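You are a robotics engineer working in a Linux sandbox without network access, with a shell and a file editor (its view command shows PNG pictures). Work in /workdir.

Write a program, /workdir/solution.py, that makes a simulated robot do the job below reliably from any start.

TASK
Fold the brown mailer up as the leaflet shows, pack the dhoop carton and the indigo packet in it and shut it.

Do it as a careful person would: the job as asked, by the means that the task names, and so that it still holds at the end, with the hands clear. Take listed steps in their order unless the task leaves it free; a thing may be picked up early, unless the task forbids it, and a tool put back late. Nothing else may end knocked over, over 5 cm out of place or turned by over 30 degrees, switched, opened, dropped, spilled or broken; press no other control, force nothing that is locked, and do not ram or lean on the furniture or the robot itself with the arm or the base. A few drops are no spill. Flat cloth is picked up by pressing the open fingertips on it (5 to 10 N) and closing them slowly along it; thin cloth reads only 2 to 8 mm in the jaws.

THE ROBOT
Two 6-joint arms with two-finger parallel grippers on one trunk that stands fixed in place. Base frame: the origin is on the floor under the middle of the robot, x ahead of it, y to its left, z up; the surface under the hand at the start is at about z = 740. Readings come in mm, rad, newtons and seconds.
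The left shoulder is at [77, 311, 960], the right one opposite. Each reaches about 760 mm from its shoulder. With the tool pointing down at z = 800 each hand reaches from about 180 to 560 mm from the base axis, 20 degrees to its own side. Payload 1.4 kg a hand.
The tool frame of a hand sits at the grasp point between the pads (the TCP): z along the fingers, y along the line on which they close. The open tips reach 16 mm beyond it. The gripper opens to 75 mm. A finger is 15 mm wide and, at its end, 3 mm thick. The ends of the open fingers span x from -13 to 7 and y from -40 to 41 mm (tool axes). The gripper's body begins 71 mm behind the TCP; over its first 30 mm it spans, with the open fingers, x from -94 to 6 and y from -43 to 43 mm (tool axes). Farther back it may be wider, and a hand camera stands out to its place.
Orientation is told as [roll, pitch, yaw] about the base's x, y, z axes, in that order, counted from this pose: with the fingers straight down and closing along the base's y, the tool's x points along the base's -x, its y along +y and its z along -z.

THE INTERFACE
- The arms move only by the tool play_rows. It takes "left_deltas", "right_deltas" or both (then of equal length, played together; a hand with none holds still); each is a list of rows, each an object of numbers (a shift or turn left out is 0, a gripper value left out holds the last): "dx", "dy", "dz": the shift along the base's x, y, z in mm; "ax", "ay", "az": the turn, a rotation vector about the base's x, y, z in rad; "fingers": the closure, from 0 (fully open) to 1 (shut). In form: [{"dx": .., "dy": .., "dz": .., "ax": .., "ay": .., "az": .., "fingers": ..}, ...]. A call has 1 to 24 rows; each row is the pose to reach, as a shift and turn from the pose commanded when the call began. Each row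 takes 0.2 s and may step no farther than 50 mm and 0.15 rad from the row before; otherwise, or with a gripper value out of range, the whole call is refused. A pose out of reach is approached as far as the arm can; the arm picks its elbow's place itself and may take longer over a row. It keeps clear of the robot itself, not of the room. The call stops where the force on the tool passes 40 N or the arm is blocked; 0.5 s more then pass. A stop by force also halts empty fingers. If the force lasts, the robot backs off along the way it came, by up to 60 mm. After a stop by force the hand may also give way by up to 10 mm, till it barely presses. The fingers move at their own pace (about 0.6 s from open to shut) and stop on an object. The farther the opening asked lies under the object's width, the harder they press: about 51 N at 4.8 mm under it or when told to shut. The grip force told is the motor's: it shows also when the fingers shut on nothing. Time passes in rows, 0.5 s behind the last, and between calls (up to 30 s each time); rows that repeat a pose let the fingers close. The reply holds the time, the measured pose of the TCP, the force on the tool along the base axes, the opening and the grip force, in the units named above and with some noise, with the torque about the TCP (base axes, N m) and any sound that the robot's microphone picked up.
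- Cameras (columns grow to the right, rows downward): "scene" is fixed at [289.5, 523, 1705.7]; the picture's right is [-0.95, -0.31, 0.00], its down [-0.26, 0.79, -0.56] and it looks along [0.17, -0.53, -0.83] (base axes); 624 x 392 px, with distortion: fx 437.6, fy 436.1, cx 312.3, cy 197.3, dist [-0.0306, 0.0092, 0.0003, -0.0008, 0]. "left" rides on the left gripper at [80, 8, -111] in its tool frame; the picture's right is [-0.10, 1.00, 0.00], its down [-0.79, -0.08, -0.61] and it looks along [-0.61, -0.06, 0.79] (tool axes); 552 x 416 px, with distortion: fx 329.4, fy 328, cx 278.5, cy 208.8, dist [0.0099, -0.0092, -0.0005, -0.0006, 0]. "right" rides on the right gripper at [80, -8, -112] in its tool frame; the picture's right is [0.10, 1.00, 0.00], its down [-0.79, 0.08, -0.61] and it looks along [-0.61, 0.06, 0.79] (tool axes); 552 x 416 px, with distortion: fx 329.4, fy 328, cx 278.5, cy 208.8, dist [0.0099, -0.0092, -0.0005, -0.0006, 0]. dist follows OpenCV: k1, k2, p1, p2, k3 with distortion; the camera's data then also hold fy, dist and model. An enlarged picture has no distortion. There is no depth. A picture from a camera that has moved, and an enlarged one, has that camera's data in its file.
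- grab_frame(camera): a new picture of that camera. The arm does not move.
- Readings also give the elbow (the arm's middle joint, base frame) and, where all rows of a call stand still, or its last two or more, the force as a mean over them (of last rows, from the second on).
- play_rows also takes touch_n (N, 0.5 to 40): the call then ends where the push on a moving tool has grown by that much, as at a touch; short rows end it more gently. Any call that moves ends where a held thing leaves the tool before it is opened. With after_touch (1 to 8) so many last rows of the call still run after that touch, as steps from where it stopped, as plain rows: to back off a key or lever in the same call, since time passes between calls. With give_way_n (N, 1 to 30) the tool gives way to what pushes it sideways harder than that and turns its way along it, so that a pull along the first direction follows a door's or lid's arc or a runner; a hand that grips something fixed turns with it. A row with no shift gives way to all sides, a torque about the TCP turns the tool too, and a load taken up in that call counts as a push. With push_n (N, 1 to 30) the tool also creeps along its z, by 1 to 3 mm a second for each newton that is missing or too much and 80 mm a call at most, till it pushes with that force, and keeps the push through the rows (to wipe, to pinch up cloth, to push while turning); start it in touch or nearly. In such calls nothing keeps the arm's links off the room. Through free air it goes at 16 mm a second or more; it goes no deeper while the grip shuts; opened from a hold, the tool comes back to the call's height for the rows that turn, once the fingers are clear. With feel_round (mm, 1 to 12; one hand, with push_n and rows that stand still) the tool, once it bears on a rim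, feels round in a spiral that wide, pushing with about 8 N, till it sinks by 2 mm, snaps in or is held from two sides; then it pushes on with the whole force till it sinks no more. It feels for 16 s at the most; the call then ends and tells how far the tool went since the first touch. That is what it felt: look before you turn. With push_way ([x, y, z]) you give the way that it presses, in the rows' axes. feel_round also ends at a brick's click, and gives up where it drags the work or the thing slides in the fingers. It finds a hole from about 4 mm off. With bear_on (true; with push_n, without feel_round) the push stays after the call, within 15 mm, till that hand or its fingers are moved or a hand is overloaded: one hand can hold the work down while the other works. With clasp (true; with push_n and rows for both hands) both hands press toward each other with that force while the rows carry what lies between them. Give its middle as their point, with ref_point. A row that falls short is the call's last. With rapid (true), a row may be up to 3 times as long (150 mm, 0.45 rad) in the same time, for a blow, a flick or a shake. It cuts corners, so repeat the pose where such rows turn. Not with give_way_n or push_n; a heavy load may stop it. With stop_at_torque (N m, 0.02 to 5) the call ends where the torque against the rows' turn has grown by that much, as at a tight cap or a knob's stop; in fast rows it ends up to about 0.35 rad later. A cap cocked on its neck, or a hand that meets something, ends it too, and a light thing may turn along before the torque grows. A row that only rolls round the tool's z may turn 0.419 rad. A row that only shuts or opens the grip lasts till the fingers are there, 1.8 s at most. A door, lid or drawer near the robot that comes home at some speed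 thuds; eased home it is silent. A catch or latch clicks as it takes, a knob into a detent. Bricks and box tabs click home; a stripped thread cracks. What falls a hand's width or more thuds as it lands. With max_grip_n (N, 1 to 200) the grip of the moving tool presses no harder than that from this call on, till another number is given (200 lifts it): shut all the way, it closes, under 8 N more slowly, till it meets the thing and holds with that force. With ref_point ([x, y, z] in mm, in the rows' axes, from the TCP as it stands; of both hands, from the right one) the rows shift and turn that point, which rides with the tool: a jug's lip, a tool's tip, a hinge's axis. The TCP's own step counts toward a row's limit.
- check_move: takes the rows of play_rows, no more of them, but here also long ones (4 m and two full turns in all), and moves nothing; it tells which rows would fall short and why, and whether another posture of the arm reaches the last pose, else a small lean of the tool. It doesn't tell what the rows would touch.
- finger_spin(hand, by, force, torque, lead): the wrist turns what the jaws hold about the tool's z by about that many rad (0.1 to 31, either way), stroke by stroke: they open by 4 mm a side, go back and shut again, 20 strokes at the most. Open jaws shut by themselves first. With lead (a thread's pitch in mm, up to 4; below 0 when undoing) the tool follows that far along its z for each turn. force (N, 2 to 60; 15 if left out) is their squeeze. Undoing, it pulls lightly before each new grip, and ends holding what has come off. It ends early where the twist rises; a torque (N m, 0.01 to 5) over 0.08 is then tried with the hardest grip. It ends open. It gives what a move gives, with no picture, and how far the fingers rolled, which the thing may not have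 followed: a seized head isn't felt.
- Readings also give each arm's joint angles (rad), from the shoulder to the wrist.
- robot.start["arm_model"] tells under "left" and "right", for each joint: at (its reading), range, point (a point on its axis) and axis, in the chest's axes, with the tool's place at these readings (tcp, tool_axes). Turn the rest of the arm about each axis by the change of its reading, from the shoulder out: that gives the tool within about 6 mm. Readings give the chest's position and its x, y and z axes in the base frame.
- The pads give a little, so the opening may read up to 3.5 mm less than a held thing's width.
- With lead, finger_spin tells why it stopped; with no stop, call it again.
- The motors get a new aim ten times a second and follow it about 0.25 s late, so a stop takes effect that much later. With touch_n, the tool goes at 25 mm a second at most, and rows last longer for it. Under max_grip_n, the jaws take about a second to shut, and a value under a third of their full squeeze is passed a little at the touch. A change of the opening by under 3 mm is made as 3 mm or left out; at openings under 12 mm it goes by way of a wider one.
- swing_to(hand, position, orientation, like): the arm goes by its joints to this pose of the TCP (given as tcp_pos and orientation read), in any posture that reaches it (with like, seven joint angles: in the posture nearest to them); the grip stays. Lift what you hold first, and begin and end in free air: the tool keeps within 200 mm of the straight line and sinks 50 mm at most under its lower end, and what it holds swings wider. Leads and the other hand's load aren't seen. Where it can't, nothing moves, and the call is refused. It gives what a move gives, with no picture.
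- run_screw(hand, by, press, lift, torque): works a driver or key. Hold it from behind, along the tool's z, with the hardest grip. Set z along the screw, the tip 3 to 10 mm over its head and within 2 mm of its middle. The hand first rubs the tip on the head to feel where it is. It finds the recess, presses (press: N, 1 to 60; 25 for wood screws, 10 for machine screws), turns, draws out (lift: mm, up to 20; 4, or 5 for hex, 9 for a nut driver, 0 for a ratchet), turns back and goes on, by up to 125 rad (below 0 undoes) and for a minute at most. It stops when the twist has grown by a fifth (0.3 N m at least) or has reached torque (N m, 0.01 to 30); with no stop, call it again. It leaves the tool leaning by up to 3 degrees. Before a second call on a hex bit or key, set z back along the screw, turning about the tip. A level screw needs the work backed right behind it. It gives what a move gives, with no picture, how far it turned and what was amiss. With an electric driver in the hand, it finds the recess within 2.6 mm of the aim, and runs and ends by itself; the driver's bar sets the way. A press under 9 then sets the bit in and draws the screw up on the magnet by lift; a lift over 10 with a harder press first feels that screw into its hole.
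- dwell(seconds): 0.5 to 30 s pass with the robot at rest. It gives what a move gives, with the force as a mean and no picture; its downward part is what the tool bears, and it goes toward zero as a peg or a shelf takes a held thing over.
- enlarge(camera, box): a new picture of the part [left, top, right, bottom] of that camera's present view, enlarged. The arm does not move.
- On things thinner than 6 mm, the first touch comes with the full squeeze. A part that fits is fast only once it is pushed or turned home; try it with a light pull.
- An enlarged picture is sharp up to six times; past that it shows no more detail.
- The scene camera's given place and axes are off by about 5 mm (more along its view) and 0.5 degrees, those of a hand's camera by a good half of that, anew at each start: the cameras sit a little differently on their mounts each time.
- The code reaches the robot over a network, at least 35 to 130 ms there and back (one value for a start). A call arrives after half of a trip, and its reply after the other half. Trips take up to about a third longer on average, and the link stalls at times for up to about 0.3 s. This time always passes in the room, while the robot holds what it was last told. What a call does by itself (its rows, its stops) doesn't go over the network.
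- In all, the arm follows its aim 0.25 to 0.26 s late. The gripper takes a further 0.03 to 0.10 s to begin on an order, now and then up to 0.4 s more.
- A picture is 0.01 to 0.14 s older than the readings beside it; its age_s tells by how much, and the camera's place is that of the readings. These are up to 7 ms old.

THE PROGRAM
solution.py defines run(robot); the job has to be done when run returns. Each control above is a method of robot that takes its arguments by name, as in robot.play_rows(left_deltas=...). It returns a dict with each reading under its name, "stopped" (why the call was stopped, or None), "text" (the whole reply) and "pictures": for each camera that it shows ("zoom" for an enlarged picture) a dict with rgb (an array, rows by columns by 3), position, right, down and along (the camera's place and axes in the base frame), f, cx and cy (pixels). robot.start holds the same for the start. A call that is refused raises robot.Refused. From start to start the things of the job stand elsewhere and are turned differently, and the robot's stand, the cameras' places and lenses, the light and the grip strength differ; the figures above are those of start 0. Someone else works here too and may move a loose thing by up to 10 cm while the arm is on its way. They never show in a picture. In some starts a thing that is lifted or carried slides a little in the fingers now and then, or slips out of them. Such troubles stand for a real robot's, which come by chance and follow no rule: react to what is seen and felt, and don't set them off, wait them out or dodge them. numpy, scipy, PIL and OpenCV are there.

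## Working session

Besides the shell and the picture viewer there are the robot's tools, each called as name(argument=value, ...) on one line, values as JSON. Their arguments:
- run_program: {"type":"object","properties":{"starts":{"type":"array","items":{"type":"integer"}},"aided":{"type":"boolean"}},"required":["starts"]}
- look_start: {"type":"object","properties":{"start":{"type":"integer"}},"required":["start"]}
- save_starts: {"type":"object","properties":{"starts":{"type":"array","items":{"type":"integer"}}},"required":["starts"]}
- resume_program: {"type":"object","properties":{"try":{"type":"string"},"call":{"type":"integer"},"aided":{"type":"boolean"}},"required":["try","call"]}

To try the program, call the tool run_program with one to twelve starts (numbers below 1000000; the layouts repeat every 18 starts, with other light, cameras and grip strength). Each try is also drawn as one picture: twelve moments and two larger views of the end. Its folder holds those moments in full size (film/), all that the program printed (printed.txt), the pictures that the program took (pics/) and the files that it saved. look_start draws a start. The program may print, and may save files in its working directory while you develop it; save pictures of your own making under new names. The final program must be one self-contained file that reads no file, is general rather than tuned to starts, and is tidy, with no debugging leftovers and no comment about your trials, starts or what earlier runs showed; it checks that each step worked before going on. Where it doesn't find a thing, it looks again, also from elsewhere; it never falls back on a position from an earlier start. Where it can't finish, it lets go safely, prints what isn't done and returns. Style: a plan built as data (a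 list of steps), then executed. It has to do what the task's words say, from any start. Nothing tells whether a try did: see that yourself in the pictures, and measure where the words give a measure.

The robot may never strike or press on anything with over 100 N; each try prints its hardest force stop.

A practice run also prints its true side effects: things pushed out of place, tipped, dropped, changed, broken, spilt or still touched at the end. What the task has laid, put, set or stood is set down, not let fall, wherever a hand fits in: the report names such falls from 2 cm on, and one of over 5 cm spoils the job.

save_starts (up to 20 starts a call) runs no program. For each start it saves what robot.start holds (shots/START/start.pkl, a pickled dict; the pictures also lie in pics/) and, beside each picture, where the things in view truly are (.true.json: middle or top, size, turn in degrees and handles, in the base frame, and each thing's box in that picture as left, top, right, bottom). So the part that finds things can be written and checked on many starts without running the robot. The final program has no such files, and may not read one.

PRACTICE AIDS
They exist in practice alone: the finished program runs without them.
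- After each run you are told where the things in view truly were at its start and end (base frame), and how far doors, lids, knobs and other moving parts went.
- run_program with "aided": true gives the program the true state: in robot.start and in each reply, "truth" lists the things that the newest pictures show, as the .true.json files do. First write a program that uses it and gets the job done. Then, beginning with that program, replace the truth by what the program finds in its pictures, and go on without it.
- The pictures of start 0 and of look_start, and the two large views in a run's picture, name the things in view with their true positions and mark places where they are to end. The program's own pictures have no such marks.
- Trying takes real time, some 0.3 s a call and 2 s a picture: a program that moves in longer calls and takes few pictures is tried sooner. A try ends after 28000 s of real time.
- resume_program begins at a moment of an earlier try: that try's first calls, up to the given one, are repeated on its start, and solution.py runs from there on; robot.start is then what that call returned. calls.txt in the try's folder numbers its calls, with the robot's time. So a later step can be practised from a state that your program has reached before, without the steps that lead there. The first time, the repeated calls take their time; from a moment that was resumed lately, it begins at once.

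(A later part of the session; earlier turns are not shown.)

```bash
cd /workdir; cat src/a_geometry.py src/b_arms.py
```

```text
"""Fold the brown mailer, pack the dhoop carton and the indigo packet in it, and shut it.

The hand cameras are first calibrated on the flat blank. From then on a hinged model of the mailer is
fitted to their pictures between the moves, and every move is laid out on that model. Card springs back
by about two fifths, so each crease is folded well past its final angle and held there for a while.

Lengths are in mm, forces in N and angles in degrees (joint angles in rad).
"""
import re
from copy import copy
from dataclasses import dataclass, replace
from functools import cached_property, partial
from itertools import combinations_with_replacement, product
from typing import Callable

import cv2
import numpy as np
from scipy.optimize import least_squares
from scipy.spatial.transform import Rotation

TABLE = 740.0
SIDES = {'left': 1, 'right': -1}
OTHER = {'left': 'right', 'right': 'left'}


class Trouble(Exception):
    """Something did not go as it should; the step is begun anew."""


# ---------------------------------------------------------------------------------------------------
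# Vectors and poses
# ---------------------------------------------------------------------------------------------------

def vec(*values):
    return np.array(values, float)


X, Y, Z = np.eye(3)


def sin(degrees):
    return np.sin(np.radians(degrees))


def cos(degrees):
    return np.cos(np.radians(degrees))


def rotation(vector):
    return cv2.Rodrigues(np.array(vector, float))[0]


def rotation_vector(turn):
    return Rotation.from_matrix(turn).as_rotvec()


def about(axis, degrees):
    return rotation(np.radians(degrees) * np.asarray(axis, float))


def pose(turn=np.eye(3), point=(0, 0, 0)):
    matrix = np.eye(4)
    matrix[:3, :3], matrix[:3, 3] = turn, point
    return matrix


def swing(turn, centre):
    """The pose that turns things about `centre`."""
    return pose(turn, centre - turn @ centre)


def apply(matrix, points):
    return np.asarray(points, float) @ matrix[:3, :3].T + matrix[:3, 3]


def difference(target, source):
    """Shift and rotation vector, in base axes, that take one pose to another."""
    return np.r_[target[:3, 3] - source[:3, 3], rotation_vector(target[:3, :3] @ source[:3, :3].T)]


def nudged(source, twist):
    return pose(rotation(twist[3:]) @ source[:3, :3], source[:3, 3] + twist[:3])


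def corners(*spans):
    return np.array(list(product(*spans)), float)


# ---------------------------------------------------------------------------------------------------
# The mailer. Its own axes start at the middle of its floor: u toward the lid, v to the left.
# ---------------------------------------------------------------------------------------------------

HALF_CARD = 1.5
FLOOR_U, LID_U, FLAP_U = 56.4, 121.5, 230.8
EAR_V, WING_V, OUTER_V, TOP_V, INNER_V, END_V = 90.0, 82.2, 93.3, 158.4, 165.1, 226.5


@dataclass
class Panel:
    parent: str
    crease: tuple
    outward: tuple
    outline: list


def blank_panels():
    def whole(half):
        return half + [(u, -v) for u, v in reversed(half) if v]

    panels = {
        'floor': Panel('', (0, 0), (0, 0), whole([(-FLOOR_U, OUTER_V), (FLOOR_U, OUTER_V)])),
        'front': Panel('floor', (-FLOOR_U, 0), (-1, 0), whole(
            [(-111, 0), (-113, 6), (-117, 9.5), (-121.4, 10.5), (-121.4, EAR_V), (-FLOOR_U, EAR_V)])),
        'back': Panel('floor', (FLOOR_U, 0), (1, 0), whole([(FLOOR_U, EAR_V), (LID_U, EAR_V)])),
        'lid': Panel('back', (LID_U, 0), (1, 0), whole([(LID_U, WING_V), (FLAP_U, WING_V)])),
        'flap': Panel('lid', (FLAP_U, 0), (1, 0), whole(
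            [(FLAP_U, 77), (266, 77), (274.5, 75.3), (281.5, 70.6), (286.3, 63.5), (288, 55)])),
    }
    ear = [(119.4, EAR_V), (117.5, 117), (103.5, 141.5), (63, 141.5), (59.3, 137.5), (59.3, EAR_V)]
    wing = [(123.5, WING_V), (125, 91), (129, 101), (135.5, 110), (144, 118.5), (155, 127.5),
            (169.5, 137.5), (203.5, 137.5), (222.8, WING_V)]
    for side, sign in SIDES.items():
        for name, parent, outline in (
                ('front_ear', 'front', [(-u, v) for u, v in ear]),
                ('back_ear', 'back', ear),
                ('wing', 'lid', wing),
                ('outer', 'floor', [(-57.5, OUTER_V), (-57.5, TOP_V), (57.5, TOP_V), (57.5, OUTER_V)]),
                ('top', f'{side}_outer', [(-53.3, TOP_V), (-53.1, INNER_V), (53.1, INNER_V), (53.3, TOP_V)]),
                ('inner', f'{side}_top', [(-53.1, INNER_V), (-50.5, END_V), (50.5, END_V), (53.1, INNER_V)])):
            panels[f'{side}_{name}'] = Panel(parent, (0, sign * outline[0][1]), (0, sign),
                                             [(u, sign * v) for u, v in outline])
    return panels


PANELS = blank_panels()
INDEX = {name: index for index, name in enumerate(PANELS)}
CREASES = list(PANELS)[1:]
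PLACE = ['x', 'y', 'z', 'yaw', 'pitch', 'roll']


class Shape(dict):
    """Where the mailer lies and how far each panel is folded up from its parent.

    A pitch above 0 lifts the front about the back crease, one below 0 the back about the front crease.
    """

    @classmethod
    def flat(cls, **place):
        return cls(dict.fromkeys(PLACE + CREASES, 0.0), **place)

    def but(self, side=None, **changes):
        """A changed copy; with `side`, plain names like `inner` mean that side's panel."""
        return Shape(self, **{name if name in self else f'{side}_{name}': value
                              for name, value in changes.items()})

    @cached_property
    def ground(self):
        """The mailer's level frame on the table."""
        return pose(about(Z, self['yaw']), (self['x'], self['y'], TABLE))

    @cached_property
    def frames(self):
        """For each panel, the pose that takes points of the flat blank to the base frame."""
        pivot = vec(FLOOR_U * np.sign(self['pitch']), 0, HALF_CARD)
        frames = [self.ground @ pose(about(X, self['roll']), self['z'] * Z) @ swing(about(Y, self['pitch']), pivot)]
        for name in CREASES:
            panel = PANELS[name]
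            turn = about((panel.outward[1], -panel.outward[0], 0), self[name])
            frames.append(frames[INDEX[panel.parent]] @ swing(turn, vec(*panel.crease, HALF_CARD)))
        return np.array(frames)

    def frame(self, panel):
        return self.frames[INDEX[panel]]

    def axes(self, panel):
        return self.frame(panel)[:3, :3]

    def point(self, panel, u, v, height=HALF_CARD):
        return apply(self.frame(panel), (u, v, height))

    def outline(self):
        return np.array([self.point(name, u, v) for name, panel in PANELS.items() for u, v in panel.outline])


# ---------------------------------------------------------------------------------------------------
# The arms
# ---------------------------------------------------------------------------------------------------

DOWN = np.diag([-1.0, 1.0, -1.0])
WIDEST = 75.0
TIP = 16.0
LINK_RADIUS = 36.0
CAMERA, GAZE = vec(80, 0, -111), vec(-0.44, 0, 0.9)  # in the tool frame
JOINTS = [0, 1, 3, 4, 5, 6]
JOINT_STIFFNESS = vec(70, 80, 80, 11, 9, 5)          # N m per rad
SHELF_FRONT, SHELF_TOP = 164.0, 862.0                # the plate that the shoulders stand on
FINGER_SECTIONS = [(TIP, -6, 2), (0, -21, 6), (-20, -39, 14), (-40, -60, 25), (-56, -94, 30)]  # z, least x, depth


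def hand_turn(side, lean=0, ahead=0, spin=0):
    """Fingers down, then spun, leant to the hand's own side, and pointed ahead."""
    sign = SIDES[side]
    return about(Y, -ahead) @ about(X, -sign * lean) @ about(Z, sign * spin) @ DOWN


def pointing(along, across):
    """The tool's turn with its z along one direction and its x toward another."""
    z = vec(*along) / np.linalg.norm(along)
    x = vec(*across) - z * (z @ across)
    x /= np.linalg.norm(x)
    return np.column_stack([x, np.cross(z, x), z])


def lookout(side, target, distance=340, lean=30, ahead=-10, spin=0):
    """The aim from which a hand's camera sees `target` well clear of the open fingers."""
    return Aim(target, hand_turn(side, lean, ahead, spin), WIDEST, contact=CAMERA + distance * GAZE)


def hand_parts(opening):
    """Corner points of the fingers' pieces, the palm, the motor and the camera, in the tool frame."""
    gap = opening / 2
    sections = [corners((x, 6), (gap, gap + depth), (z,)) for z, x, depth in FINGER_SECTIONS]
    fingers = [np.vstack(pair) * (1, sign, 1) for pair in zip(sections, sections[1:]) for sign in (1, -1)]
    return fingers + [corners((-94, 6), (-45, 45), (-88, -58)), corners((-94, 6), (-gap - 30, gap + 30), (-68, -56)),
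                      corners((-76, -13), (-31, 31), (-200, -88)), corners((-13, 93), (-20, 20), (-130, -106))]


@dataclass
class Aim:
    """A hand's goal: its `contact` point (tool frame) at `point`, pushing there with `force`."""
    point: np.ndarray
    turn: np.ndarray
    opening: float = None
    force: tuple = (0, 0, 0)
    contact: tuple = (0, 0, 0)

    @property
    def pose(self):
        return pose(self.turn, self.point - self.turn @ self.contact)

    def shifted(self, shift):
        return replace(self, point=self.point + shift)

    def backed(self, distance):
        return self.shifted(-distance * self.turn[:, 2])

    def pushing(self, force, at):
        """The same pose, with a force that acts at the point `at`."""
        return replace(self, point=at, force=force, contact=apply(np.linalg.inv(self.pose), at))


class Arm:
    """Kinematics of one arm. A posture is the true joint angles: the readings plus `offsets`."""

    def __init__(self, side, start):
        model = start['arm_model'][side]
        chest = pose(np.array(start['chest axes']).T, start['chest position'])
        self.home = np.array(model['at'])[JOINTS]
        self.low, self.high = np.array(model['range'])[JOINTS].T
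        self.points = apply(chest, model['point'])[JOINTS]
        self.axes = np.array(model['axis'])[JOINTS] @ chest[:3, :3].T
        self.axes /= np.linalg.norm(self.axes, axis=1, keepdims=True)
        self.tool = chest @ pose(Rotation.from_matrix(np.array(model['tool_axes']).T).as_matrix(), model['tcp'])
        self.offsets = np.zeros(6)

    def chain(self, posture):
        """The tool's pose, and a point and the direction of each joint's axis."""
        moved, points, axes = np.eye(4), [], []
        for point, axis, angle in zip(self.points, self.axes, posture - self.home):
            points.append(apply(moved, point))
            axes.append(moved[:3, :3] @ axis)
            moved = moved @ swing(rotation(axis * angle), point)
        return moved @ self.tool, np.array(points), np.array(axes)

    def forward(self, posture):
        return self.chain(posture)[0]

    def jacobian(self, posture, point):
        _, points, axes = self.chain(posture)
        return np.vstack([np.cross(axes, point - points).T, axes.T])

    def inverse(self, target, posture):
        """The posture nearest to `target` that is found from a given one, and what it misses by."""
        weights = vec(1, 1, 1, 200, 200, 200)
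        for _ in range(60):
            reached = self.forward(posture)
            error = difference(target, reached) * weights
            if np.abs(error).max() < 0.02:
                break
            slope = self.jacobian(posture, reached[:3, 3]) * weights[:, None]
            step = np.linalg.solve(slope.T @ slope + 25 * np.eye(6), slope.T @ error)
            posture = np.clip(posture + step * min(1, 0.4 / np.abs(step).max()), self.low, self.high)
        return posture, np.linalg.norm(error)

    def posture_for(self, aim):
        x, y, _ = aim.pose[:3, 3] - self.points[0]
        for roll in (0, -1.5, 1.5):
            posture, miss = self.inverse(aim.pose, vec(np.arctan2(y, x), 0.5, 1.5, 1, 1.57, roll))
            if miss < 1:
                break
        return posture, miss

    def forearm(self, posture):
        """Points along the middle of the links from the elbow to the wrist."""
        tool, joints, _ = self.chain(posture)
        wrist = apply(tool, (-45, 0, -166))
        return np.array([joints[2], joints[3], wrist + 1.5 * (joints[4] - wrist), wrist])

    def room(self, aim):
        """How easily an aim is taken: the least of its margins to the joints' ends and to the shelf."""
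        posture, miss = self.posture_for(aim)
        if miss > 1:
            return -miss - 30
        outmost = np.vstack([apply(aim.pose, np.vstack(hand_parts(WIDEST))), self.forearm(posture) - LINK_RADIUS])
        return min(np.degrees(np.minimum(posture - self.low, self.high - posture)).min(),
                   np.maximum(outmost[:, 0] - SHELF_FRONT, outmost[:, 2] - SHELF_TOP).min() / 2)

    def easiest(self, choices, aims):
        """The first choice whose aims are all easy to take, or else the least hard one."""
        rooms = []
        for choice in choices:
            rooms.append(min(map(self.room, aims(choice))))
            if rooms[-1] > 7:
                break
        return choices[np.argmax(rooms)]

    def command(self, posture, aim):
        """The pose to ask for: the soft joints must be aimed beyond the posture to give the force."""
        torques = self.jacobian(posture, aim.point)[:3].T @ aim.force / 1000
        return self.forward(posture + torques / JOINT_STIFFNESS - self.offsets)


class Hands:
    """Plays aims on the robot and keeps its last readings."""

    def __init__(self, robot):
        self.robot = robot
        self.arms = {side: Arm(side, robot.start) for side in SIDES}
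        self.readings = robot.start
        self.commanded = {side: arm.tool for side, arm in self.arms.items()}
        self.unsure = set()
        self.clicks = 0

    def read_pose(self, side):
        turn = Rotation.from_euler('xyz', self.readings[f'{side}_orientation']).as_matrix() @ DOWN
        return pose(turn, self.readings[f'{side}_tcp_pos'])

    def joints(self, side):
        return np.array(self.readings[f'{side}_joint angles'])[JOINTS]

    def posture(self, side):
        arm = self.arms[side]
        return arm.inverse(self.read_pose(side), self.joints(side))[0] + arm.offsets

    def tool(self, side):
        """Where the tool truly is."""
        return self.arms[side].forward(self.posture(side))

    def here(self, side, opening=None):
        tool = self.tool(side)
        return Aim(tool[:3, 3], tool[:3, :3], opening)

    def opening(self, side):
        return self.readings[f'{side}_width']

    def parts(self, side):
        """Corner points of the pieces of a hand and of its forearm, in the base frame."""
        tool = self.tool(side)
        ends = self.arms[side].forearm(self.posture(side))[:, None] + LINK_RADIUS * corners(*[(-1, 1)] * 3)
        return ([apply(tool, part) for part in hand_parts(self.opening(side))]
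                + [np.vstack(pair) for pair in zip(ends, ends[1:])])

    def wait(self, seconds):
        self.take(self.robot.dwell(seconds=seconds))

    def take(self, reply):
        self.readings = reply
        self.clicks += sum(line.count('click') for line in reply['text'].splitlines() if line.startswith('heard'))
        return reply

    def set_jaws(self, sides, opening, grip=200, rest=1):
        self.play({side: [(self.commanded[side], opening)] for side in sides}, 1, rest, max_grip_n=grip)

    def release(self, side, opening):
        """Takes the push off a hand, so that it doesn't jump, and opens it."""
        self.move({side: [self.here(side)]}, step=10)
        self.set_jaws([side], opening, rest=2)

    def pinch(self, sides, least=1.0, most=4.5, grip=200):
        """Shuts the jaws and makes sure that something of the right thickness is between them."""
        self.set_jaws(sides, 0, grip, rest=1 if grip > 50 else 8)
        self.check_grip(sides, least, most)

    def pinch_lightly(self, side):
        """Thin card is first met with the full squeeze, which doesn't always ease off again."""
        for _ in range(5):
            self.set_jaws([side], 0, grip=4, rest=14)
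            self.check_grip([side])
            if self.readings[f'{side}_grip_force'] < 10:
                break
            self.set_jaws([side], 14, rest=2)

    def check_grip(self, sides, least=1.0, most=4.5):
        for side in sides:
            if not least < self.opening(side) < most:
                raise Trouble(f'the {side} hand holds {self.opening(side)} mm')

    def move(self, paths, step=40, rest=1, **options):
        """Takes each hand straight from aim to aim, `step` mm a row, and rests at the last."""
        stations = {}
        for side, aims in paths.items():
            arm, posture = self.arms[side], self.posture(side)
            stations[side] = []
            for aim in aims:
                source = arm.forward(posture)
                twist = difference(aim.pose, source)
                for share in np.linspace(0, 1, 2 + int(np.linalg.norm(twist[3:]) / 0.3))[1:]:
                    posture, _ = arm.inverse(nudged(source, twist * share), posture)
                stations[side].append((arm.command(posture, aim), aim.opening))
        self.play(stations, step, rest, **options)

    def insist(self, side, aim, axes=(1, 1, 1), within=2):
        """Aims on by what the hand still misses along some axes, to get through a resistance of unknown size."""
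        for _ in range(4):
            miss = difference(aim.pose, self.tool(side)) * (*axes, 0, 0, 0)
            if np.linalg.norm(miss) > within:
                self.play({side: [(nudged(self.commanded[side], miss), None)]}, 4, 2)

    def travel(self, aims, rest=2):
        """Takes each hand to one aim through free air, joint by joint."""
        stations = {}
        for side, aim in aims.items():
            arm = self.arms[side]
            way = np.linspace(self.posture(side), arm.posture_for(aim)[0], 5)[1:]
            stations[side] = [(arm.command(posture, aim), aim.opening) for posture in way]
        self.play(stations, 45, rest)
        for side in self.unsure & set(aims):
            self.unsure.remove(side)
            self.commanded[side] = self.read_pose(side)
            self.play({side: stations[side][-1:]}, 45, rest)

    def play(self, stations, step, rest, **options):
        rows = {side: [(self.commanded[side], None)] for side in stations}
        for goals in zip(*stations.values()):
            twists = [difference(goal, rows[side][-1][0]) for side, (goal, _) in zip(stations, goals)]
            count = 1 + int(max(max(np.linalg.norm(t[:3]) / step, np.linalg.norm(t[3:]) / 0.13) for t in twists))
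            for side, twist, (_, opening) in zip(stations, twists, goals):
                source = rows[side][-1][0]
                rows[side] += [(nudged(source, twist * (k + 1) / count), opening) for k in range(count)]
        rows = {side: path[1:] + path[-1:] * rest for side, path in rows.items()}
        done = self.play_once({side: path[:24] for side, path in rows.items()}, options)
        if all(path[done:] for path in rows.values()):
            self.play({side: path[done:] for side, path in rows.items()}, step, 0, **options)

    def play_once(self, rows, options):
        """Makes one call and keeps track of the commanded poses. Returns the number of rows that are done with."""
        leads = {side: difference(self.commanded[side], self.read_pose(side)) for side in rows}
        deltas = {f'{side}_deltas': [self.row(side, *goal) for goal in path] for side, path in rows.items()}
        reply = self.take(self.robot.play_rows(**deltas, **options))
        if reply['stopped']:
            self.commanded = {side: self.read_pose(side) for side in SIDES}
            self.unsure.clear()
            if 'left the tool' not in reply['stopped']:
                raise Trouble(reply['stopped'])
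            return int(re.search(r'row (\d+)', reply['stopped'])[1]) - 1
        short = re.findall(r'(left|right) hand out of reach.*?row (\d+).*?short by ([\d.]+) mm', reply['text'])
        done = int(short[0][1]) if short else max(map(len, rows.values()))
        self.commanded |= {side: path[done - 1][0] for side, path in rows.items()}
        for side, _, _ in short:
            self.commanded[side] = nudged(self.read_pose(side), leads.get(side, np.zeros(6)))
            self.unsure.add(side)
        for side, _, distance in short:
            if float(distance) > 20:
                raise Trouble(f'the {side} hand could not get to its aim')
        return done

    def row(self, side, goal, opening):
        row = dict(zip(('dx', 'dy', 'dz', 'ax', 'ay', 'az'), difference(goal, self.commanded[side]).tolist()))
        if opening is not None:
            row['fingers'] = float(np.clip(1 - opening / WIDEST, 0, 1))
        return row
```

```bash
cd /workdir; cat src/f_job.py src/g_survey.py src/h_walls.py
```

```text
# ---------------------------------------------------------------------------------------------------
# What the steps share
# ---------------------------------------------------------------------------------------------------

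CAMERA_DOUBT = (1, 1, 1, 0.004, 0.004, 0.004)
AJAR = 36          # the opening with which a panel is met and left
FLAP_REST, FLAP_HELD = 34, 66


def over(box, point, turn, opening=None, force=(0, 0, 0), contact=(0, 0, 0)):
    """An aim that is given in the mailer's level frame."""
    axes = box.ground[:3, :3]
    return Aim(apply(box.ground, point), axes @ turn, opening, axes @ force, contact)


def by_faces(box, panel, spot, along, across, opening=0, down=0):
    """The aim that has a panel between the pads. The spot and the directions are those on the flat blank."""
    return Aim(box.point(panel, *spot), box.axes(panel) @ pointing((*along, 0), (*across, 0)), opening, -down * Z)


def by_side_flap(box, side, angle, opening=0, down=0, tilt=5):
    """The aim that has a side's inner wall between the pads, folded by `angle` from the outer wall."""
    sign = SIDES[side]
    return by_faces(box.but(side, top=0, inner=angle), f'{side}_inner', (0, sign * (INNER_V + 42)),
                    (sin(tilt), -sign * cos(tilt)), (-1, 0), opening, down)


def way_to_flap(box, side, tilt):
    """Five aims: steep open jaws come in along a side flap, then shut as they lift it."""
    angle, flap = box[f'{side}_top'] + box[f'{side}_inner'], f'{side}_inner'
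    meeting = replace(by_side_flap(box, side, 58, AJAR + 2, tilt=tilt),
                      point=by_side_flap(box, side, max(36, angle + 3)).point)
    outside = meeting.point + 50 * SIDES[side] * box.axes(flap)[:, 1]
    return [replace(meeting, point=outside + 25 * box.axes('floor')[:, 2]), replace(meeting, point=outside), meeting,
            by_side_flap(box, side, 58, tilt=tilt), by_side_flap(box, side, FLAP_HELD, down=2, tilt=tilt)]


class Eyes:
    """Turns the hand cameras' pictures into views."""

    def __init__(self, robot, hands):
        self.robot, self.hands = robot, hands
        self.told = {side: np.linalg.inv(arm.tool) @ camera_pose(robot.start['pictures'][side])
                     for side, arm in hands.arms.items()}
        self.mounts = dict(self.told)

    def view(self, side):
        picture = self.robot.grab_frame(camera=side)['pictures'][side]
        arm = self.hands.arms[side]
        joints, _ = arm.inverse(camera_pose(picture) @ np.linalg.inv(self.told[side]), self.hands.joints(side))
        view = View(picture, arm.forward(joints + arm.offsets) @ self.mounts[side],
                    self.hands.parts(side)[:-3] + self.hands.parts(OTHER[side]))
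        view.joints = joints
        return view


class Job:
    """What is known about the things, and the acts that several steps use."""

    def __init__(self, robot):
        self.hands = Hands(robot)
        self.eyes = Eyes(robot, self.hands)
        self.box = Shape.flat(x=400)
        self.room = None     # the least and the greatest x of the blank as found: so much of the table is free
        self.lane = None     # the y at which the mailer is folded
        self.holds = {}      # for each hand that holds the mailer, its pose in the frame of the floor
        self.latched = set()
        self.items = {}      # where each item was seen last
        self.packed = []
        self.attempt = 0     # how often the present step has been tried before

    def look(self, expected=None, sides=SIDES, **doubts):
        """Fits the mailer to new pictures from where the hands are."""
        expected = expected or self.box
        views = [self.eyes.view(side) for side in sides]
        doubts = dict(x=10, y=10, yaw=4) | {name: 8 for name in CREASES if expected[name]} | doubts
        fit = self.fit(views, expected, expected, doubts)
        if fit.quality < 0.6:
            doubts |= dict(x=100, y=100, yaw=30)
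            fit = max(fit, self.fit(views, scan_table(views, expected, 120), expected, doubts), key=lambda f: f.quality)
        if fit.quality < 0.4:
            raise Trouble('the mailer is not to be made out')
        self.box = fit.shape
        return fit

    @staticmethod
    def fit(views, start, expected, doubts):
        shape, _ = search_shape(views, start, expected, doubts, (16, 8, 4, 2))
        return fit_edges([copy(view) for view in views], shape, expected, doubts, CAMERA_DOUBT)

    def look_over(self, expected=None, **doubts):
        """Takes the free hands up to where they see all of the mailer, and looks."""
        middle = apply(self.box.ground, (10, 0, 30))
        self.hands.travel({side: lookout(side, middle) for side in SIDES if side not in self.holds})
        return self.look(expected, **doubts)

    def held(self, box, side, down=0):
        """The aim of a holding hand that has the mailer's floor where `box` has it."""
        tool = box.frame('floor') @ self.holds[side]
        return Aim(tool[:3, 3], tool[:3, :3], 0, -down * Z)

    def note_hold(self, side):
        self.holds[side] = np.linalg.inv(self.box.frame('floor')) @ self.hands.tool(side)

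    def hold_flaps(self, sides, tilt=None):
        """Grips side flaps by their faces, which holds the whole mailer."""
        box, ways = self.box, {}
        for side in [side for side in sides if side not in self.holds]:
            tilts = [tilt] if tilt else (5, -10, 20, -20, 30, -30, 40)
            way = partial(way_to_flap, box, side)
            ways[side] = way(self.hands.arms[side].easiest(tilts, way))
        if not ways:
            return
        self.hands.travel({side: way[0] for side, way in ways.items()})
        self.hands.move({side: way[1:3] for side, way in ways.items()}, step=25)
        self.hands.move({side: way[3:] for side, way in ways.items()}, step=8, rest=3)
        self.hands.check_grip(ways)
        for side, way in ways.items():
            self.holds[side] = np.linalg.inv(box.frame('floor')) @ way[-1].pose
            self.box = self.box.but(side, top=0, inner=FLAP_HELD)

    def let_flaps_go(self, sides):
        ways = {}
        for side in [side for side in sides if side in self.holds]:
            tilt = np.degrees(np.arcsin(self.holds.pop(side)[0, 2]))
            self.box = self.box.but(side, inner=FLAP_REST)
            ways[side] = way_to_flap(self.box, side, tilt)[::-1]
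        if ways:
            self.hands.move({side: way[2:3] for side, way in ways.items()}, step=8)
            self.hands.move({side: way[3:] for side, way in ways.items()}, step=25, rest=0)

    def carry(self, shapes, down=0, step=40):
        """Takes the mailer through the given places with the hands that hold it."""
        self.hands.move({side: [self.held(box, side, down) for box in shapes] for side in self.holds}, step)
        self.hands.check_grip(self.holds)
        self.box = shapes[-1]


# ---------------------------------------------------------------------------------------------------
# Steps: finding the blank
# ---------------------------------------------------------------------------------------------------

def sight_blank(job, side, blank):
    """Looks at the flat blank with one camera, whose pose may be far off. None if it doesn't show well."""
    view = job.eyes.view(side)
    for reach in (0, 200):
        start = scan_table([view], blank, reach) if reach else blank
        shape, _ = search_shape([view], start, start, dict(x=30, y=30, yaw=8), (16, 8, 4, 2))
        fitted = copy(view)
        fit = fit_edges([fitted], shape, shape, {}, (30, 30, 30, 0.1, 0.1, 0.1))
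        if fit.quality > 0.7 and fit.seen.sum() > 60:
            return Sighting(side, view.joints, fitted, shape, fit.information)
    return None


def varied_lookouts(arm, side, blank, count):
    """Easy lookouts on the blank whose postures differ as much as can be."""
    far = blank.outline()[:, 0].max()
    choices = []
    for lean, ahead, spin in product((0, 25, 50), (-20, 5, 30), (-70, -25, 20, 65, 110)):
        aim = lookout(side, blank.point('floor', 20, 40 * SIDES[side]), 300, lean, ahead, spin)
        x, _, z = apply(aim.pose, np.vstack(hand_parts(WIDEST))).T
        if z.min() > TABLE + 75 and x.max() < far - 30 and arm.room(aim) > 12:
            choices.append((aim, arm.posture_for(aim)[0]))
    chosen = choices[:1]
    while len(chosen) < min(count, len(choices)):
        chosen.append(max(choices, key=lambda a: min(np.linalg.norm(a[1] - b[1]) for b in chosen)))
    return [aim for aim, _ in sorted(chosen, key=lambda choice: choice[1][5])]


def stand_by(side):
    return Aim(vec(330, 400 * SIDES[side], TABLE + 210), hand_turn(side), WIDEST)


def calibrate(job):
    """Finds the blank, and from many views of it the true angles of the joints and places of the cameras."""
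    hands, blank, sightings = job.hands, job.box, []
    for side in SIDES:
        for y in (0, 150, -150):
            hands.travel({side: lookout(side, vec(blank['x'], blank['y'] + y, TABLE), 400),
                          OTHER[side]: stand_by(OTHER[side])})
            if sighting := sight_blank(job, side, blank):
                break
        else:
            raise Trouble('the blank is not to be seen')
        blank = sighting.blank
        sightings.append(sighting)
        for aim in varied_lookouts(hands.arms[side], side, blank, 8):
            hands.travel({side: aim}, rest=3)
            sightings += filter(None, [sight_blank(job, side, blank)])
        hands.travel({side: stand_by(side)})
    offsets, mounts, job.box, errors = solve_calibration(hands.arms, job.eyes.told, sightings)
    agreeing = [each.side for each, error in zip(sightings, errors) if error < 7]
    if min(map(agreeing.count, SIDES)) < 6 or len(agreeing) < len(sightings) - 2:
        raise Trouble('the views of the blank do not agree')
    for side in SIDES:
        hands.arms[side].offsets, job.eyes.mounts[side] = offsets[side], mounts[side]
    x = job.box.outline()[:, 0]
    job.room, job.lane = (x.min(), x.max()), min(0, job.box['y'] / 2)


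# ---------------------------------------------------------------------------------------------------
# Steps: the front and back walls and their ears
# ---------------------------------------------------------------------------------------------------

SETTING_TIME = 13    # seconds for which a crease is held


def placed(job, x, **changes):
    """The mailer square to the robot and as near to `x` as the free part of the table allows."""
    box = job.box.but(x=0, y=job.lane, yaw=0, z=0, roll=0, pitch=0).but(**changes)
    nearest = job.room[0] + 35 + FLOOR_U * np.interp(box['pitch'], (0, 25), (1, -1))
    return box.but(x=max(nearest, min(x, job.room[1] + 15 - box.outline()[:, 0].max())))


def way_between(box, place):
    return [box.but(**{name: box[name] + (place[name] - box[name]) * share for name in ('x', 'y', 'yaw')})
            for share in np.linspace(0, 1, 5)]


def lies_at(box, place, within):
    return np.hypot(box['x'] - place['x'], box['y'] - place['y']) < within and abs(box['yaw']) < within / 3


def raise_side_flaps(job):
    """Squeezes the blank between two fingertips, so that its side flaps rise and can be gripped.
    The lowest corner of each fingertip leads, since it has only the card's edge to bear on."""
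    hands, root, top = job.hands, 161, 80
    length, first_lean = END_V - root, (5, 10, 0)[job.attempt % 3]

    def tip(side, ahead, out, height, lean=first_lean, inward=0, down=0):
        sign, leading = SIDES[side], np.sign(ahead)
        return over(job.box, (0, sign * out, height), hand_turn(side, lean, ahead, 12 * leading), WIDEST,
                    (0, -sign * inward, -down), (5 * leading, 38 * sign, TIP))

    def tips(path):
        return {side: [tip(side, aheads[side], *each) for each in path] for side in SIDES}

    def on_arc(angle, force=9):
        slant, lean = angle - min(angle / 2, 20), min(first_lean + angle / 2, 15 + angle / 5)
        return root + length * cos(angle), length * sin(angle), lean, force * cos(slant), force * sin(slant)

    job.look_over()
    hover, beside, away = (END_V + 14, 80), (END_V + 14, 8), (END_V + 15, 110, 20)
    aheads = {side: hands.arms[side].easiest((10, -10, 20, -20), lambda ahead: [
        tip(side, ahead, *each) for each in (beside, on_arc(top), away)]) for side in SIDES}
    hands.travel({side: tip(side, aheads[side], *hover) for side in SIDES})
    job.look()
    hands.move(tips([hover, beside]), rest=0)
    hands.move(tips([(out, 0, first_lean, inward, 4) for out, inward in ((END_V + 12, 0), (END_V, 2), (END_V, 8))]), step=8)
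    hands.move(tips([on_arc(angle) for angle in np.linspace(0, top, 8)[1:]]), step=16)
    hands.move(tips([on_arc(top, 0), (END_V + 15, 70, 25), away]), step=20)
    job.look_over(job.box.but(left_inner=25, right_inner=25), left_inner=15, right_inner=15)


def side_flaps_raised(job):
    return all(job.box[f'{side}_top'] + job.box[f'{side}_inner'] > 14 for side in SIDES)


def bring_to_place(job):
    job.hold_flaps(SIDES)
    job.carry(way_between(job.box, placed(job, 340))[1:], step=15)
    job.let_flaps_go(SIDES)
    job.look_over()


def crease_back_wall(job):
    """Tips the floor up about the back crease, while the table keeps the back wall and the lid down."""
    job.hold_flaps(SIDES, tilt=15)
    job.carry([placed(job, 340 - 1.6 * angle, pitch=angle, back=angle) for angle in np.linspace(0, 68, 8)], down=3)
    job.hands.wait(10)
    job.carry([placed(job, x, pitch=angle, back=angle) for x, angle in ((275, 56), (345, 45))], down=1.5)


def fold_front_wall(job):
    """The right hand offers the front wall to the left, which folds it till its ears meet the side walls."""
    hands = job.hands

    def by_wall(box, opening=0, down=0):
        return by_faces(box, 'front', (-FLOOR_U - 54, 36), (cos(36), -sin(36)), Y[:2], opening, down)

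    def tipped(front):
        pitch = max(0, 45 * (1 - front / 88))
        return placed(job, 345, front=front, pitch=pitch, back=max(pitch, 30))

    job.hold_flaps(['right'], tilt=15)
    job.carry([tipped(job.box['front'])], down=1)
    job.let_flaps_go(['left'])
    hands.move({'left': [by_wall(job.box, 52).backed(70), by_wall(job.box, 52)]})
    hands.pinch(['left'])
    shapes = [tipped(front) for front in np.linspace(job.box['front'], 88, 5)]
    hands.move({'left': [by_wall(box, down=2.5) for box in shapes], 'right': [job.held(box, 'right', 2) for box in shapes]})
    box = job.box = shapes[-1]
    hands.move({'left': [by_wall(box.but(front=front), down=2.5) for front in (105, 125, 141)]})
    hands.wait(SETTING_TIME)
    hands.move({'left': [by_wall(box.but(front=front), down=1) for front in (120, 100, 84)]}, rest=0)
    hands.set_jaws(['left'], AJAR)
    hands.move({'left': [by_wall(box.but(front=84), AJAR).backed(70)]})
    job.look_over(box.but(front=82))


def fold_back_wall(job):
    """The left hand folds the back wall by the lid, which it also bends back out of the way."""
    hands = job.hands

    def by_wing(box, opening=0, back=0):
        aim = by_faces(box, 'left_wing', (180, 104 + back), (-cos(62), -sin(62)), (-1, 0), opening)
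        if opening:     # open jaws come in steeper than the lid stands, to keep the wrist off the table
            aim.turn = about(box.ground[:3, 1], min(0, box['back'] + box['lid'] - box['pitch'] - 77)) @ aim.turn
        return aim

    def shaped(back, lid, pitch=0):
        """`lid` counts from the table."""
        return placed(job, 385, back=back, lid=lid - back + pitch, pitch=pitch)

    def pressing(back, lid, down):
        box = shaped(back, lid)
        return by_wing(box).pushing(-down * Z, box.point('back', LID_U, 70, 0))

    job.hold_flaps(['right'], tilt=15)
    back, tip = job.box['back'], min(0, job.box['back'] + job.box['lid'] - 68)
    job.carry([placed(job, 385)], step=12)
    hands.travel({'left': over(job.box, (0, 220, 220), hand_turn('left', 30, 0, -40), 71, contact=(0, 0, TIP))})
    job.carry([placed(job, 385, pitch=pitch) for pitch in (tip / 2, tip)], down=1, step=20)
    hands.move({'left': [by_wing(job.box, 71, back=62), by_wing(job.box, 71)]})
    hands.move({'left': [by_wing(job.box)]})
    hands.check_grip(['left'])
    shapes = [shaped(back + (max(back, 76) - back) * share, 68 + 16 * share, tip * (1 - share))
              for share in np.linspace(0, 1, 4)]
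    hands.move({'left': [replace(by_wing(box), force=-0.5 * Z) for box in shapes],
                'right': [job.held(box, 'right', 1) for box in shapes]})
    job.box = shapes[-1]
    job.let_flaps_go(['right'])
    hands.move({'left': [replace(by_wing(shaped(back, lid)), force=-down * Z)
                         for back, lid, down in ((90, 99, 1.5), (105, 113, 2.5), (120, 123, 3))]})
    hands.move({'left': [pressing(*each) for each in ((132, 130, 5), (141, 132, 9), (141, 120, 14), (141, 105, 15),
                                                      (141, 88, 15), (141, 70, 15))]}, step=15)
    hands.wait(SETTING_TIME)
    hands.move({'left': [pressing(*each) for each in ((141, 85, 8), (120, 75, 3), (100, 70, 1), (90, 70, 0))]})
    hands.move({'left': [by_wing(shaped(90, 70), WIDEST)] * 2 + [by_wing(shaped(90, 70), WIDEST, back=62)]}, step=20)
    job.look_over(job.box.but(back=80, lid=-36, left_back_ear=-8, right_back_ear=-8))


def fold_ear(job, side, wall):
    """Swings an ear in by its faces, while the other hand holds the mailer."""
    hands, sign, ear = job.hands, SIDES[side], f'{side}_{wall}_ear'
    spot, along, across = {'back': ((FLOOR_U + 47, 126 * sign), (-cos(35), -sin(35) * sign), (0, sign)),
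                           'front': ((-FLOOR_U - 48, 126 * sign), (1, 0), (0, -sign))}[wall]

    def by_ear(angle, opening=0, upright=88):
        return by_faces(job.box.but(**{ear: angle, wall: upright}), ear, spot, along, across, opening)

    if OTHER[side] not in job.holds:
        job.hold_flaps([OTHER[side]])
        job.let_flaps_go([side])
        job.look_over()
    first, resting = max(job.box[ear], 0 if wall == 'back' else 12), job.box[wall] + 3
    hands.travel({side: by_ear(first, 30, resting).backed(75)})
    hands.move({side: [by_ear(first, 30, resting)]})
    hands.move({side: [by_ear(first)]})
    hands.check_grip([side])
    hands.move({side: [by_ear(angle) for angle in np.linspace(first, 146, 8)]})
    hands.wait(SETTING_TIME)
    hands.move({side: [by_ear(115), by_ear(88, upright=resting)]}, rest=0)
    hands.set_jaws([side], 30)
    hands.move({side: [by_ear(88, 30, resting).backed(70)]})
    job.look_over(job.box.but(**{ear: 86}))
```

```bash
cd /workdir; cat src/i_sides.py src/z_plan.py
```

```text
# ---------------------------------------------------------------------------------------------------
# Steps: the side walls
# ---------------------------------------------------------------------------------------------------

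LOOSE = 13    # the opening that keeps a double wall together but leaves the ears in it free


def at_ears(box, side, u, height, ahead, opening=None, down=0):
    """The aim that has a side's two ears between the fingers, which slant across the gap between them."""
    return over(box, (u, 91.5 * SIDES[side], height), hand_turn(side, 0, ahead), opening, -down * Z, (0, 0, TIP))


def draw_ears_down(job, side, u):
    """Pinches a side's two ears lightly and draws them down to the floor, which stands the front and back walls up."""
    hands, box = job.hands, job.box
    start = at_ears(box, side, u + 1.5, 21, 28, 16)
    hands.travel({side: at_ears(box, side, 0, 110, 28, 22)}, rest=0)
    hands.move({side: [at_ears(box, side, u, 70, 28), at_ears(box, side, u, 35, 28), start]}, step=20, rest=2)
    hands.insist(side, start, within=1)
    hands.pinch_lightly(side)
    hands.move({side: [at_ears(box, side, u, 2 * HALF_CARD, 22, down=11)]}, step=5, rest=2)
    hands.move({side: [hands.here(side)]}, step=5, rest=2)
    job.note_hold(side)


def hold_walls_upright(job, side):
    """Leaning out, the front and back walls lift their ears into the way of a side wall's top;
    leaning in, they jam its inner wall. So one hand keeps them just short of upright."""
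    hands, u = job.hands, 5
    job.let_flaps_go(SIDES)
    for _ in range(4):
        job.look_over()
        draw_ears_down(job, side, u)
        front = back = 92
        for _ in range(4):
            aim = hands.here(side).shifted(np.clip((front + back) / 2 - 87.7, -4, 4) * Z)
            hands.move({side: [aim]}, step=3, rest=2)
            hands.insist(side, aim, Z, within=0.7)
            job.look(job.box.but(front=88, back=88), front=5, back=5)
            front, back = job.box['front'], job.box['back']
            if walls_upright(job.box):
                hands.pinch([side])
                hands.move({side: [replace(hands.here(side), force=-4 * Z)]}, step=5)
                return
            if abs(front - back) > 4.5:
                break
        u += np.clip((front - back) / 2, -3, 3)
        lift_off(job, side)


def walls_upright(box):
    return all(85.2 < box[wall] < 89.7 for wall in ('front', 'back'))


def astride(box, side, u, height, ahead, opening, down=0):
    """The aim that has a side's double wall between the fingers."""
    return over(box, (u, EAR_V * SIDES[side], height), hand_turn(side, 0, ahead), opening, -down * Z, (0, 0, TIP))


def hold_wall(job, side):
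    aim = astride(job.box, side, 10, 36, 30, AJAR)
    job.hands.travel({side: astride(job.box, side, 0, 110, 30, AJAR)})
    job.hands.move({side: [aim]}, step=25)
    job.hands.pinch([side], 6, 12, grip=30)
    job.note_hold(side)


def lift_off(job, side):
    """Lets go of what a hand holds from above."""
    job.holds.pop(side, None)
    job.hands.release(side, 24)
    here = job.hands.here(side)
    job.hands.move({side: [here.shifted(rise * Z) for rise in (6, 100)]}, step=25)


def raise_outer_wall(job, side):
    """Pulls the outer wall up by the inner one, so that it keeps standing far enough to be pushed."""
    hands, sign = job.hands, SIDES[side]

    def by_flap(outer, inner, lift=0, inward=0, opening=0):
        """`inner` counts from the table; the forces act along the outer wall's normal and toward its crease."""
        force = (0, -sign * (lift * sin(outer) + inward * cos(outer)), lift * cos(outer) - inward * sin(outer))
        aim = by_side_flap(job.box.but(side, outer=outer), side, inner - outer, opening)
        return replace(aim, force=job.box.ground[:3, :3] @ force)

    job.hold_flaps([side])
    hands.move({side: [by_flap(*each) for each in ((4, 65, 0, 2), (10, 78, 0, 4), (25, 88, 1, 4), (45, 95, 1, 3),
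                                                   (68, 100, 1.5, 2), (90, 105, 1.7, 4))]}, step=15)
    hands.wait(5)
    hands.move({side: [by_flap(70, 92, 0.7), by_flap(46, 78)]}, rest=0)
    del job.holds[side]
    hands.set_jaws([side], 52)
    hands.move({side: [by_flap(46, 78, opening=52).backed(55)]})
    job.look_over(job.box.but(side, outer=39, inner=34))


def roll_inner_wall(job, side):
    """One finger stands the outer wall up, breaks the top crease over the ears and rolls the inner wall in.
    It ends with the double wall pinched."""
    hands, sign, box = job.hands, SIDES[side], job.box

    def finger_on_inner(outer, top, inner, reach, lean, opening, force=0, slant=0, gap=0):
        """The tip of the inner finger on the inner wall, `reach` from its crease, pushing `slant` off downward."""
        point = box.but(side, outer=outer, top=top, inner=inner).point(f'{side}_inner', -8, sign * (INNER_V + reach), -gap)
        aim = over(box, Z, hand_turn(side, lean, 12), opening, force * vec(0, -sign * sin(slant), -cos(slant)),
                   (0, -sign * (opening / 2 + 1), TIP))
        return replace(aim, point=point)

    def play(path, step):
        hands.move({side: [finger_on_inner(*each) for each in path]}, step)

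    hands.travel({side: over(box, (-8, 220 * sign, 140), hand_turn(side, 30, 12), 52, contact=(0, 0, TIP))})
    hands.move({side: [over(box, (-8, 220 * sign, 55), hand_turn(side, 35, 12), 52, contact=(0, 0, TIP)),
                       finger_on_inner(40, 0, 32, 12, 35, 52, gap=22), finger_on_inner(42, 0, 32, 10, 35, 52, gap=3)]},
               step=25, rest=0)
    play([(60, 0, 29, 10, 35, 52, 0.7, 90), (75, 0, 29, 10, 35, 52, 1, 80), (88, 0, 30, 10, 35, 52, 1.5, 70)], 12)
    for top, inner, force, slant in ((12, 60, 8, 35), (20, 60, 12, 30), (40, 55, 13, 25), (65, 50, 12, 18), (85, 45, 12, 12)):
        play([(90, top, inner, 10, 35, 52, force, slant)], 6)
    play([(90, 60, 40, 10, 35, 52, 3, 35), (90, 55, 35, 20, 35, 52, 2, 40), (90, 55, 40, 30, 35, 50, 2, 30)], 6)
    for each in ((65, 55, 34, 28, 40), (80, 60, 38, 20, 32), (88, 70, 42, 12, 24), (90, 83, 44, 5, 17)):
        play([(90, *each, 2)], 6)
    hands.move({side: [astride(box, side, -8, 26, 12, 0)]}, step=6, rest=4, max_grip_n=200)
    hands.check_grip([side], 6, 12)
    job.look(box.but(side, outer=90, top=65, inner=115))
    job.note_hold(side)


def press_tabs_home(job, side):
    """Pinched lightly, the double wall has its tabs over their slots, and the palm presses them in."""
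    hands, box = job.hands, job.box

    def press(*path):
        top = apply(box.ground, (-27, EAR_V * SIDES[side], 68))
        hands.move({side: [astride(box, side, 33, height, 45, None).pushing(-down * Z, top) for height, down in path]},
                   step=8, rest=2)

    hands.set_jaws([side], 0, grip=5, rest=4)
    press((30, 0))
    press((23, 3), (20, 8), (17, 14))
    press((14, 21))
    if hands.clicks < 2:
        hands.set_jaws([side], LOOSE, rest=3)
        press((12, 27))
    press((24, 0))


def fold_side(job, side):
    hands, other = job.hands, OTHER[side]
    if other in job.latched:
        hold_wall(job, other)
    raise_outer_wall(job, side)
    hands.clicks = 0
    roll_inner_wall(job, side)
    for _ in range(3):
        press_tabs_home(job, side)
        if hands.clicks >= 2:
            break
        hands.set_jaws([side], 0)
    else:
        raise Trouble('the tabs did not click home')
    job.latched.add(side)
    for hand in (other, side):
        lift_off(job, hand)
    job.look_over(job.box.but(side, top=87, inner=93))


# ---------------------------------------------------------------------------------------------------
# The plan
# ---------------------------------------------------------------------------------------------------

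ATTEMPTS = 3


@dataclass
class Step:
    name: str
    act: Callable
    done: Callable


def folded(crease, least):
    return lambda job: job.box[crease] > least


def latched(side):
    return lambda job: side in job.latched


def found(item):
    return lambda job: item in job.items


def packed(item):
    return lambda job: item in job.packed


PLAN = [
    Step('find the blank', calibrate, lambda job: job.room is not None),
    *(Step(f'see that the {item.name} is out of the way', partial(set_aside, item=item), found(item))
      for item in (DHOOP, INDIGO)),
    Step('raise the side flaps', raise_side_flaps, side_flaps_raised),
    Step('bring the blank to the work place', bring_to_place, lambda job: lies_at(job.box, placed(job, 340), 18)),
    Step('crease the back wall', crease_back_wall, folded('back', 20)),
    Step('fold up the front wall', fold_front_wall, folded('front', 72)),
    Step('fold up the back wall', fold_back_wall, folded('back', 72)),
    *(Step(f'fold in the {side} {wall} ear', partial(fold_ear, side=side, wall=wall), folded(f'{side}_{wall}_ear', 76))
      for side in SIDES for wall in ('back', 'front')),
    Step('hold the front and back walls upright', partial(hold_walls_upright, side='right'),
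         lambda job: 'right' in job.holds and walls_upright(job.box)),
    *(Step(f'fold the {side} side wall', partial(fold_side, side=side), latched(side)) for side in SIDES),
    *(Step(f'pack the {item.name}', partial(pack, item=item), packed(item)) for item in (DHOOP, INDIGO)),
    Step('fold the wings', fold_wings, folded('right_wing', 90)),
    Step('shut the lid', shut_lid, folded('lid', 85)),
]


def let_go(job):
    """Takes the push off both hands, opens them, and draws them back and up."""
    hands = job.hands
    job.holds.clear()
    for side in SIDES:
        hands.release(side, min(WIDEST, max(hands.opening(side) + 8, 24)))
    for side in SIDES:
        here = hands.here(side)
        if here.point[2] < TABLE + 190:
            back = here.backed(70)
            hands.move({side: [back, back.shifted(50 * Z)]}, step=20)


def take_stock(job):
    let_go(job)
    if job.room is not None:
        job.look_over(job.box.but(pitch=0), x=25, y=25, yaw=10, **dict.fromkeys(CREASES, 20))


def carry_out(job, step):
    for job.attempt in range(ATTEMPTS):
        try:
            if job.attempt:
                take_stock(job)
            if not step.done(job):
                step.act(job)
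            if step.done(job):
                return True
            print(f'{step.name}: it did not work')
        except (Trouble, job.hands.robot.Refused) as trouble:
            print(f'{step.name}: {trouble}')
    return False


def run(robot):
    job = Job(robot)
    for index, step in enumerate(PLAN):
        if not carry_out(job, step):
            print('Not done:', '; '.join(each.name for each in PLAN[index:]))
            break
```

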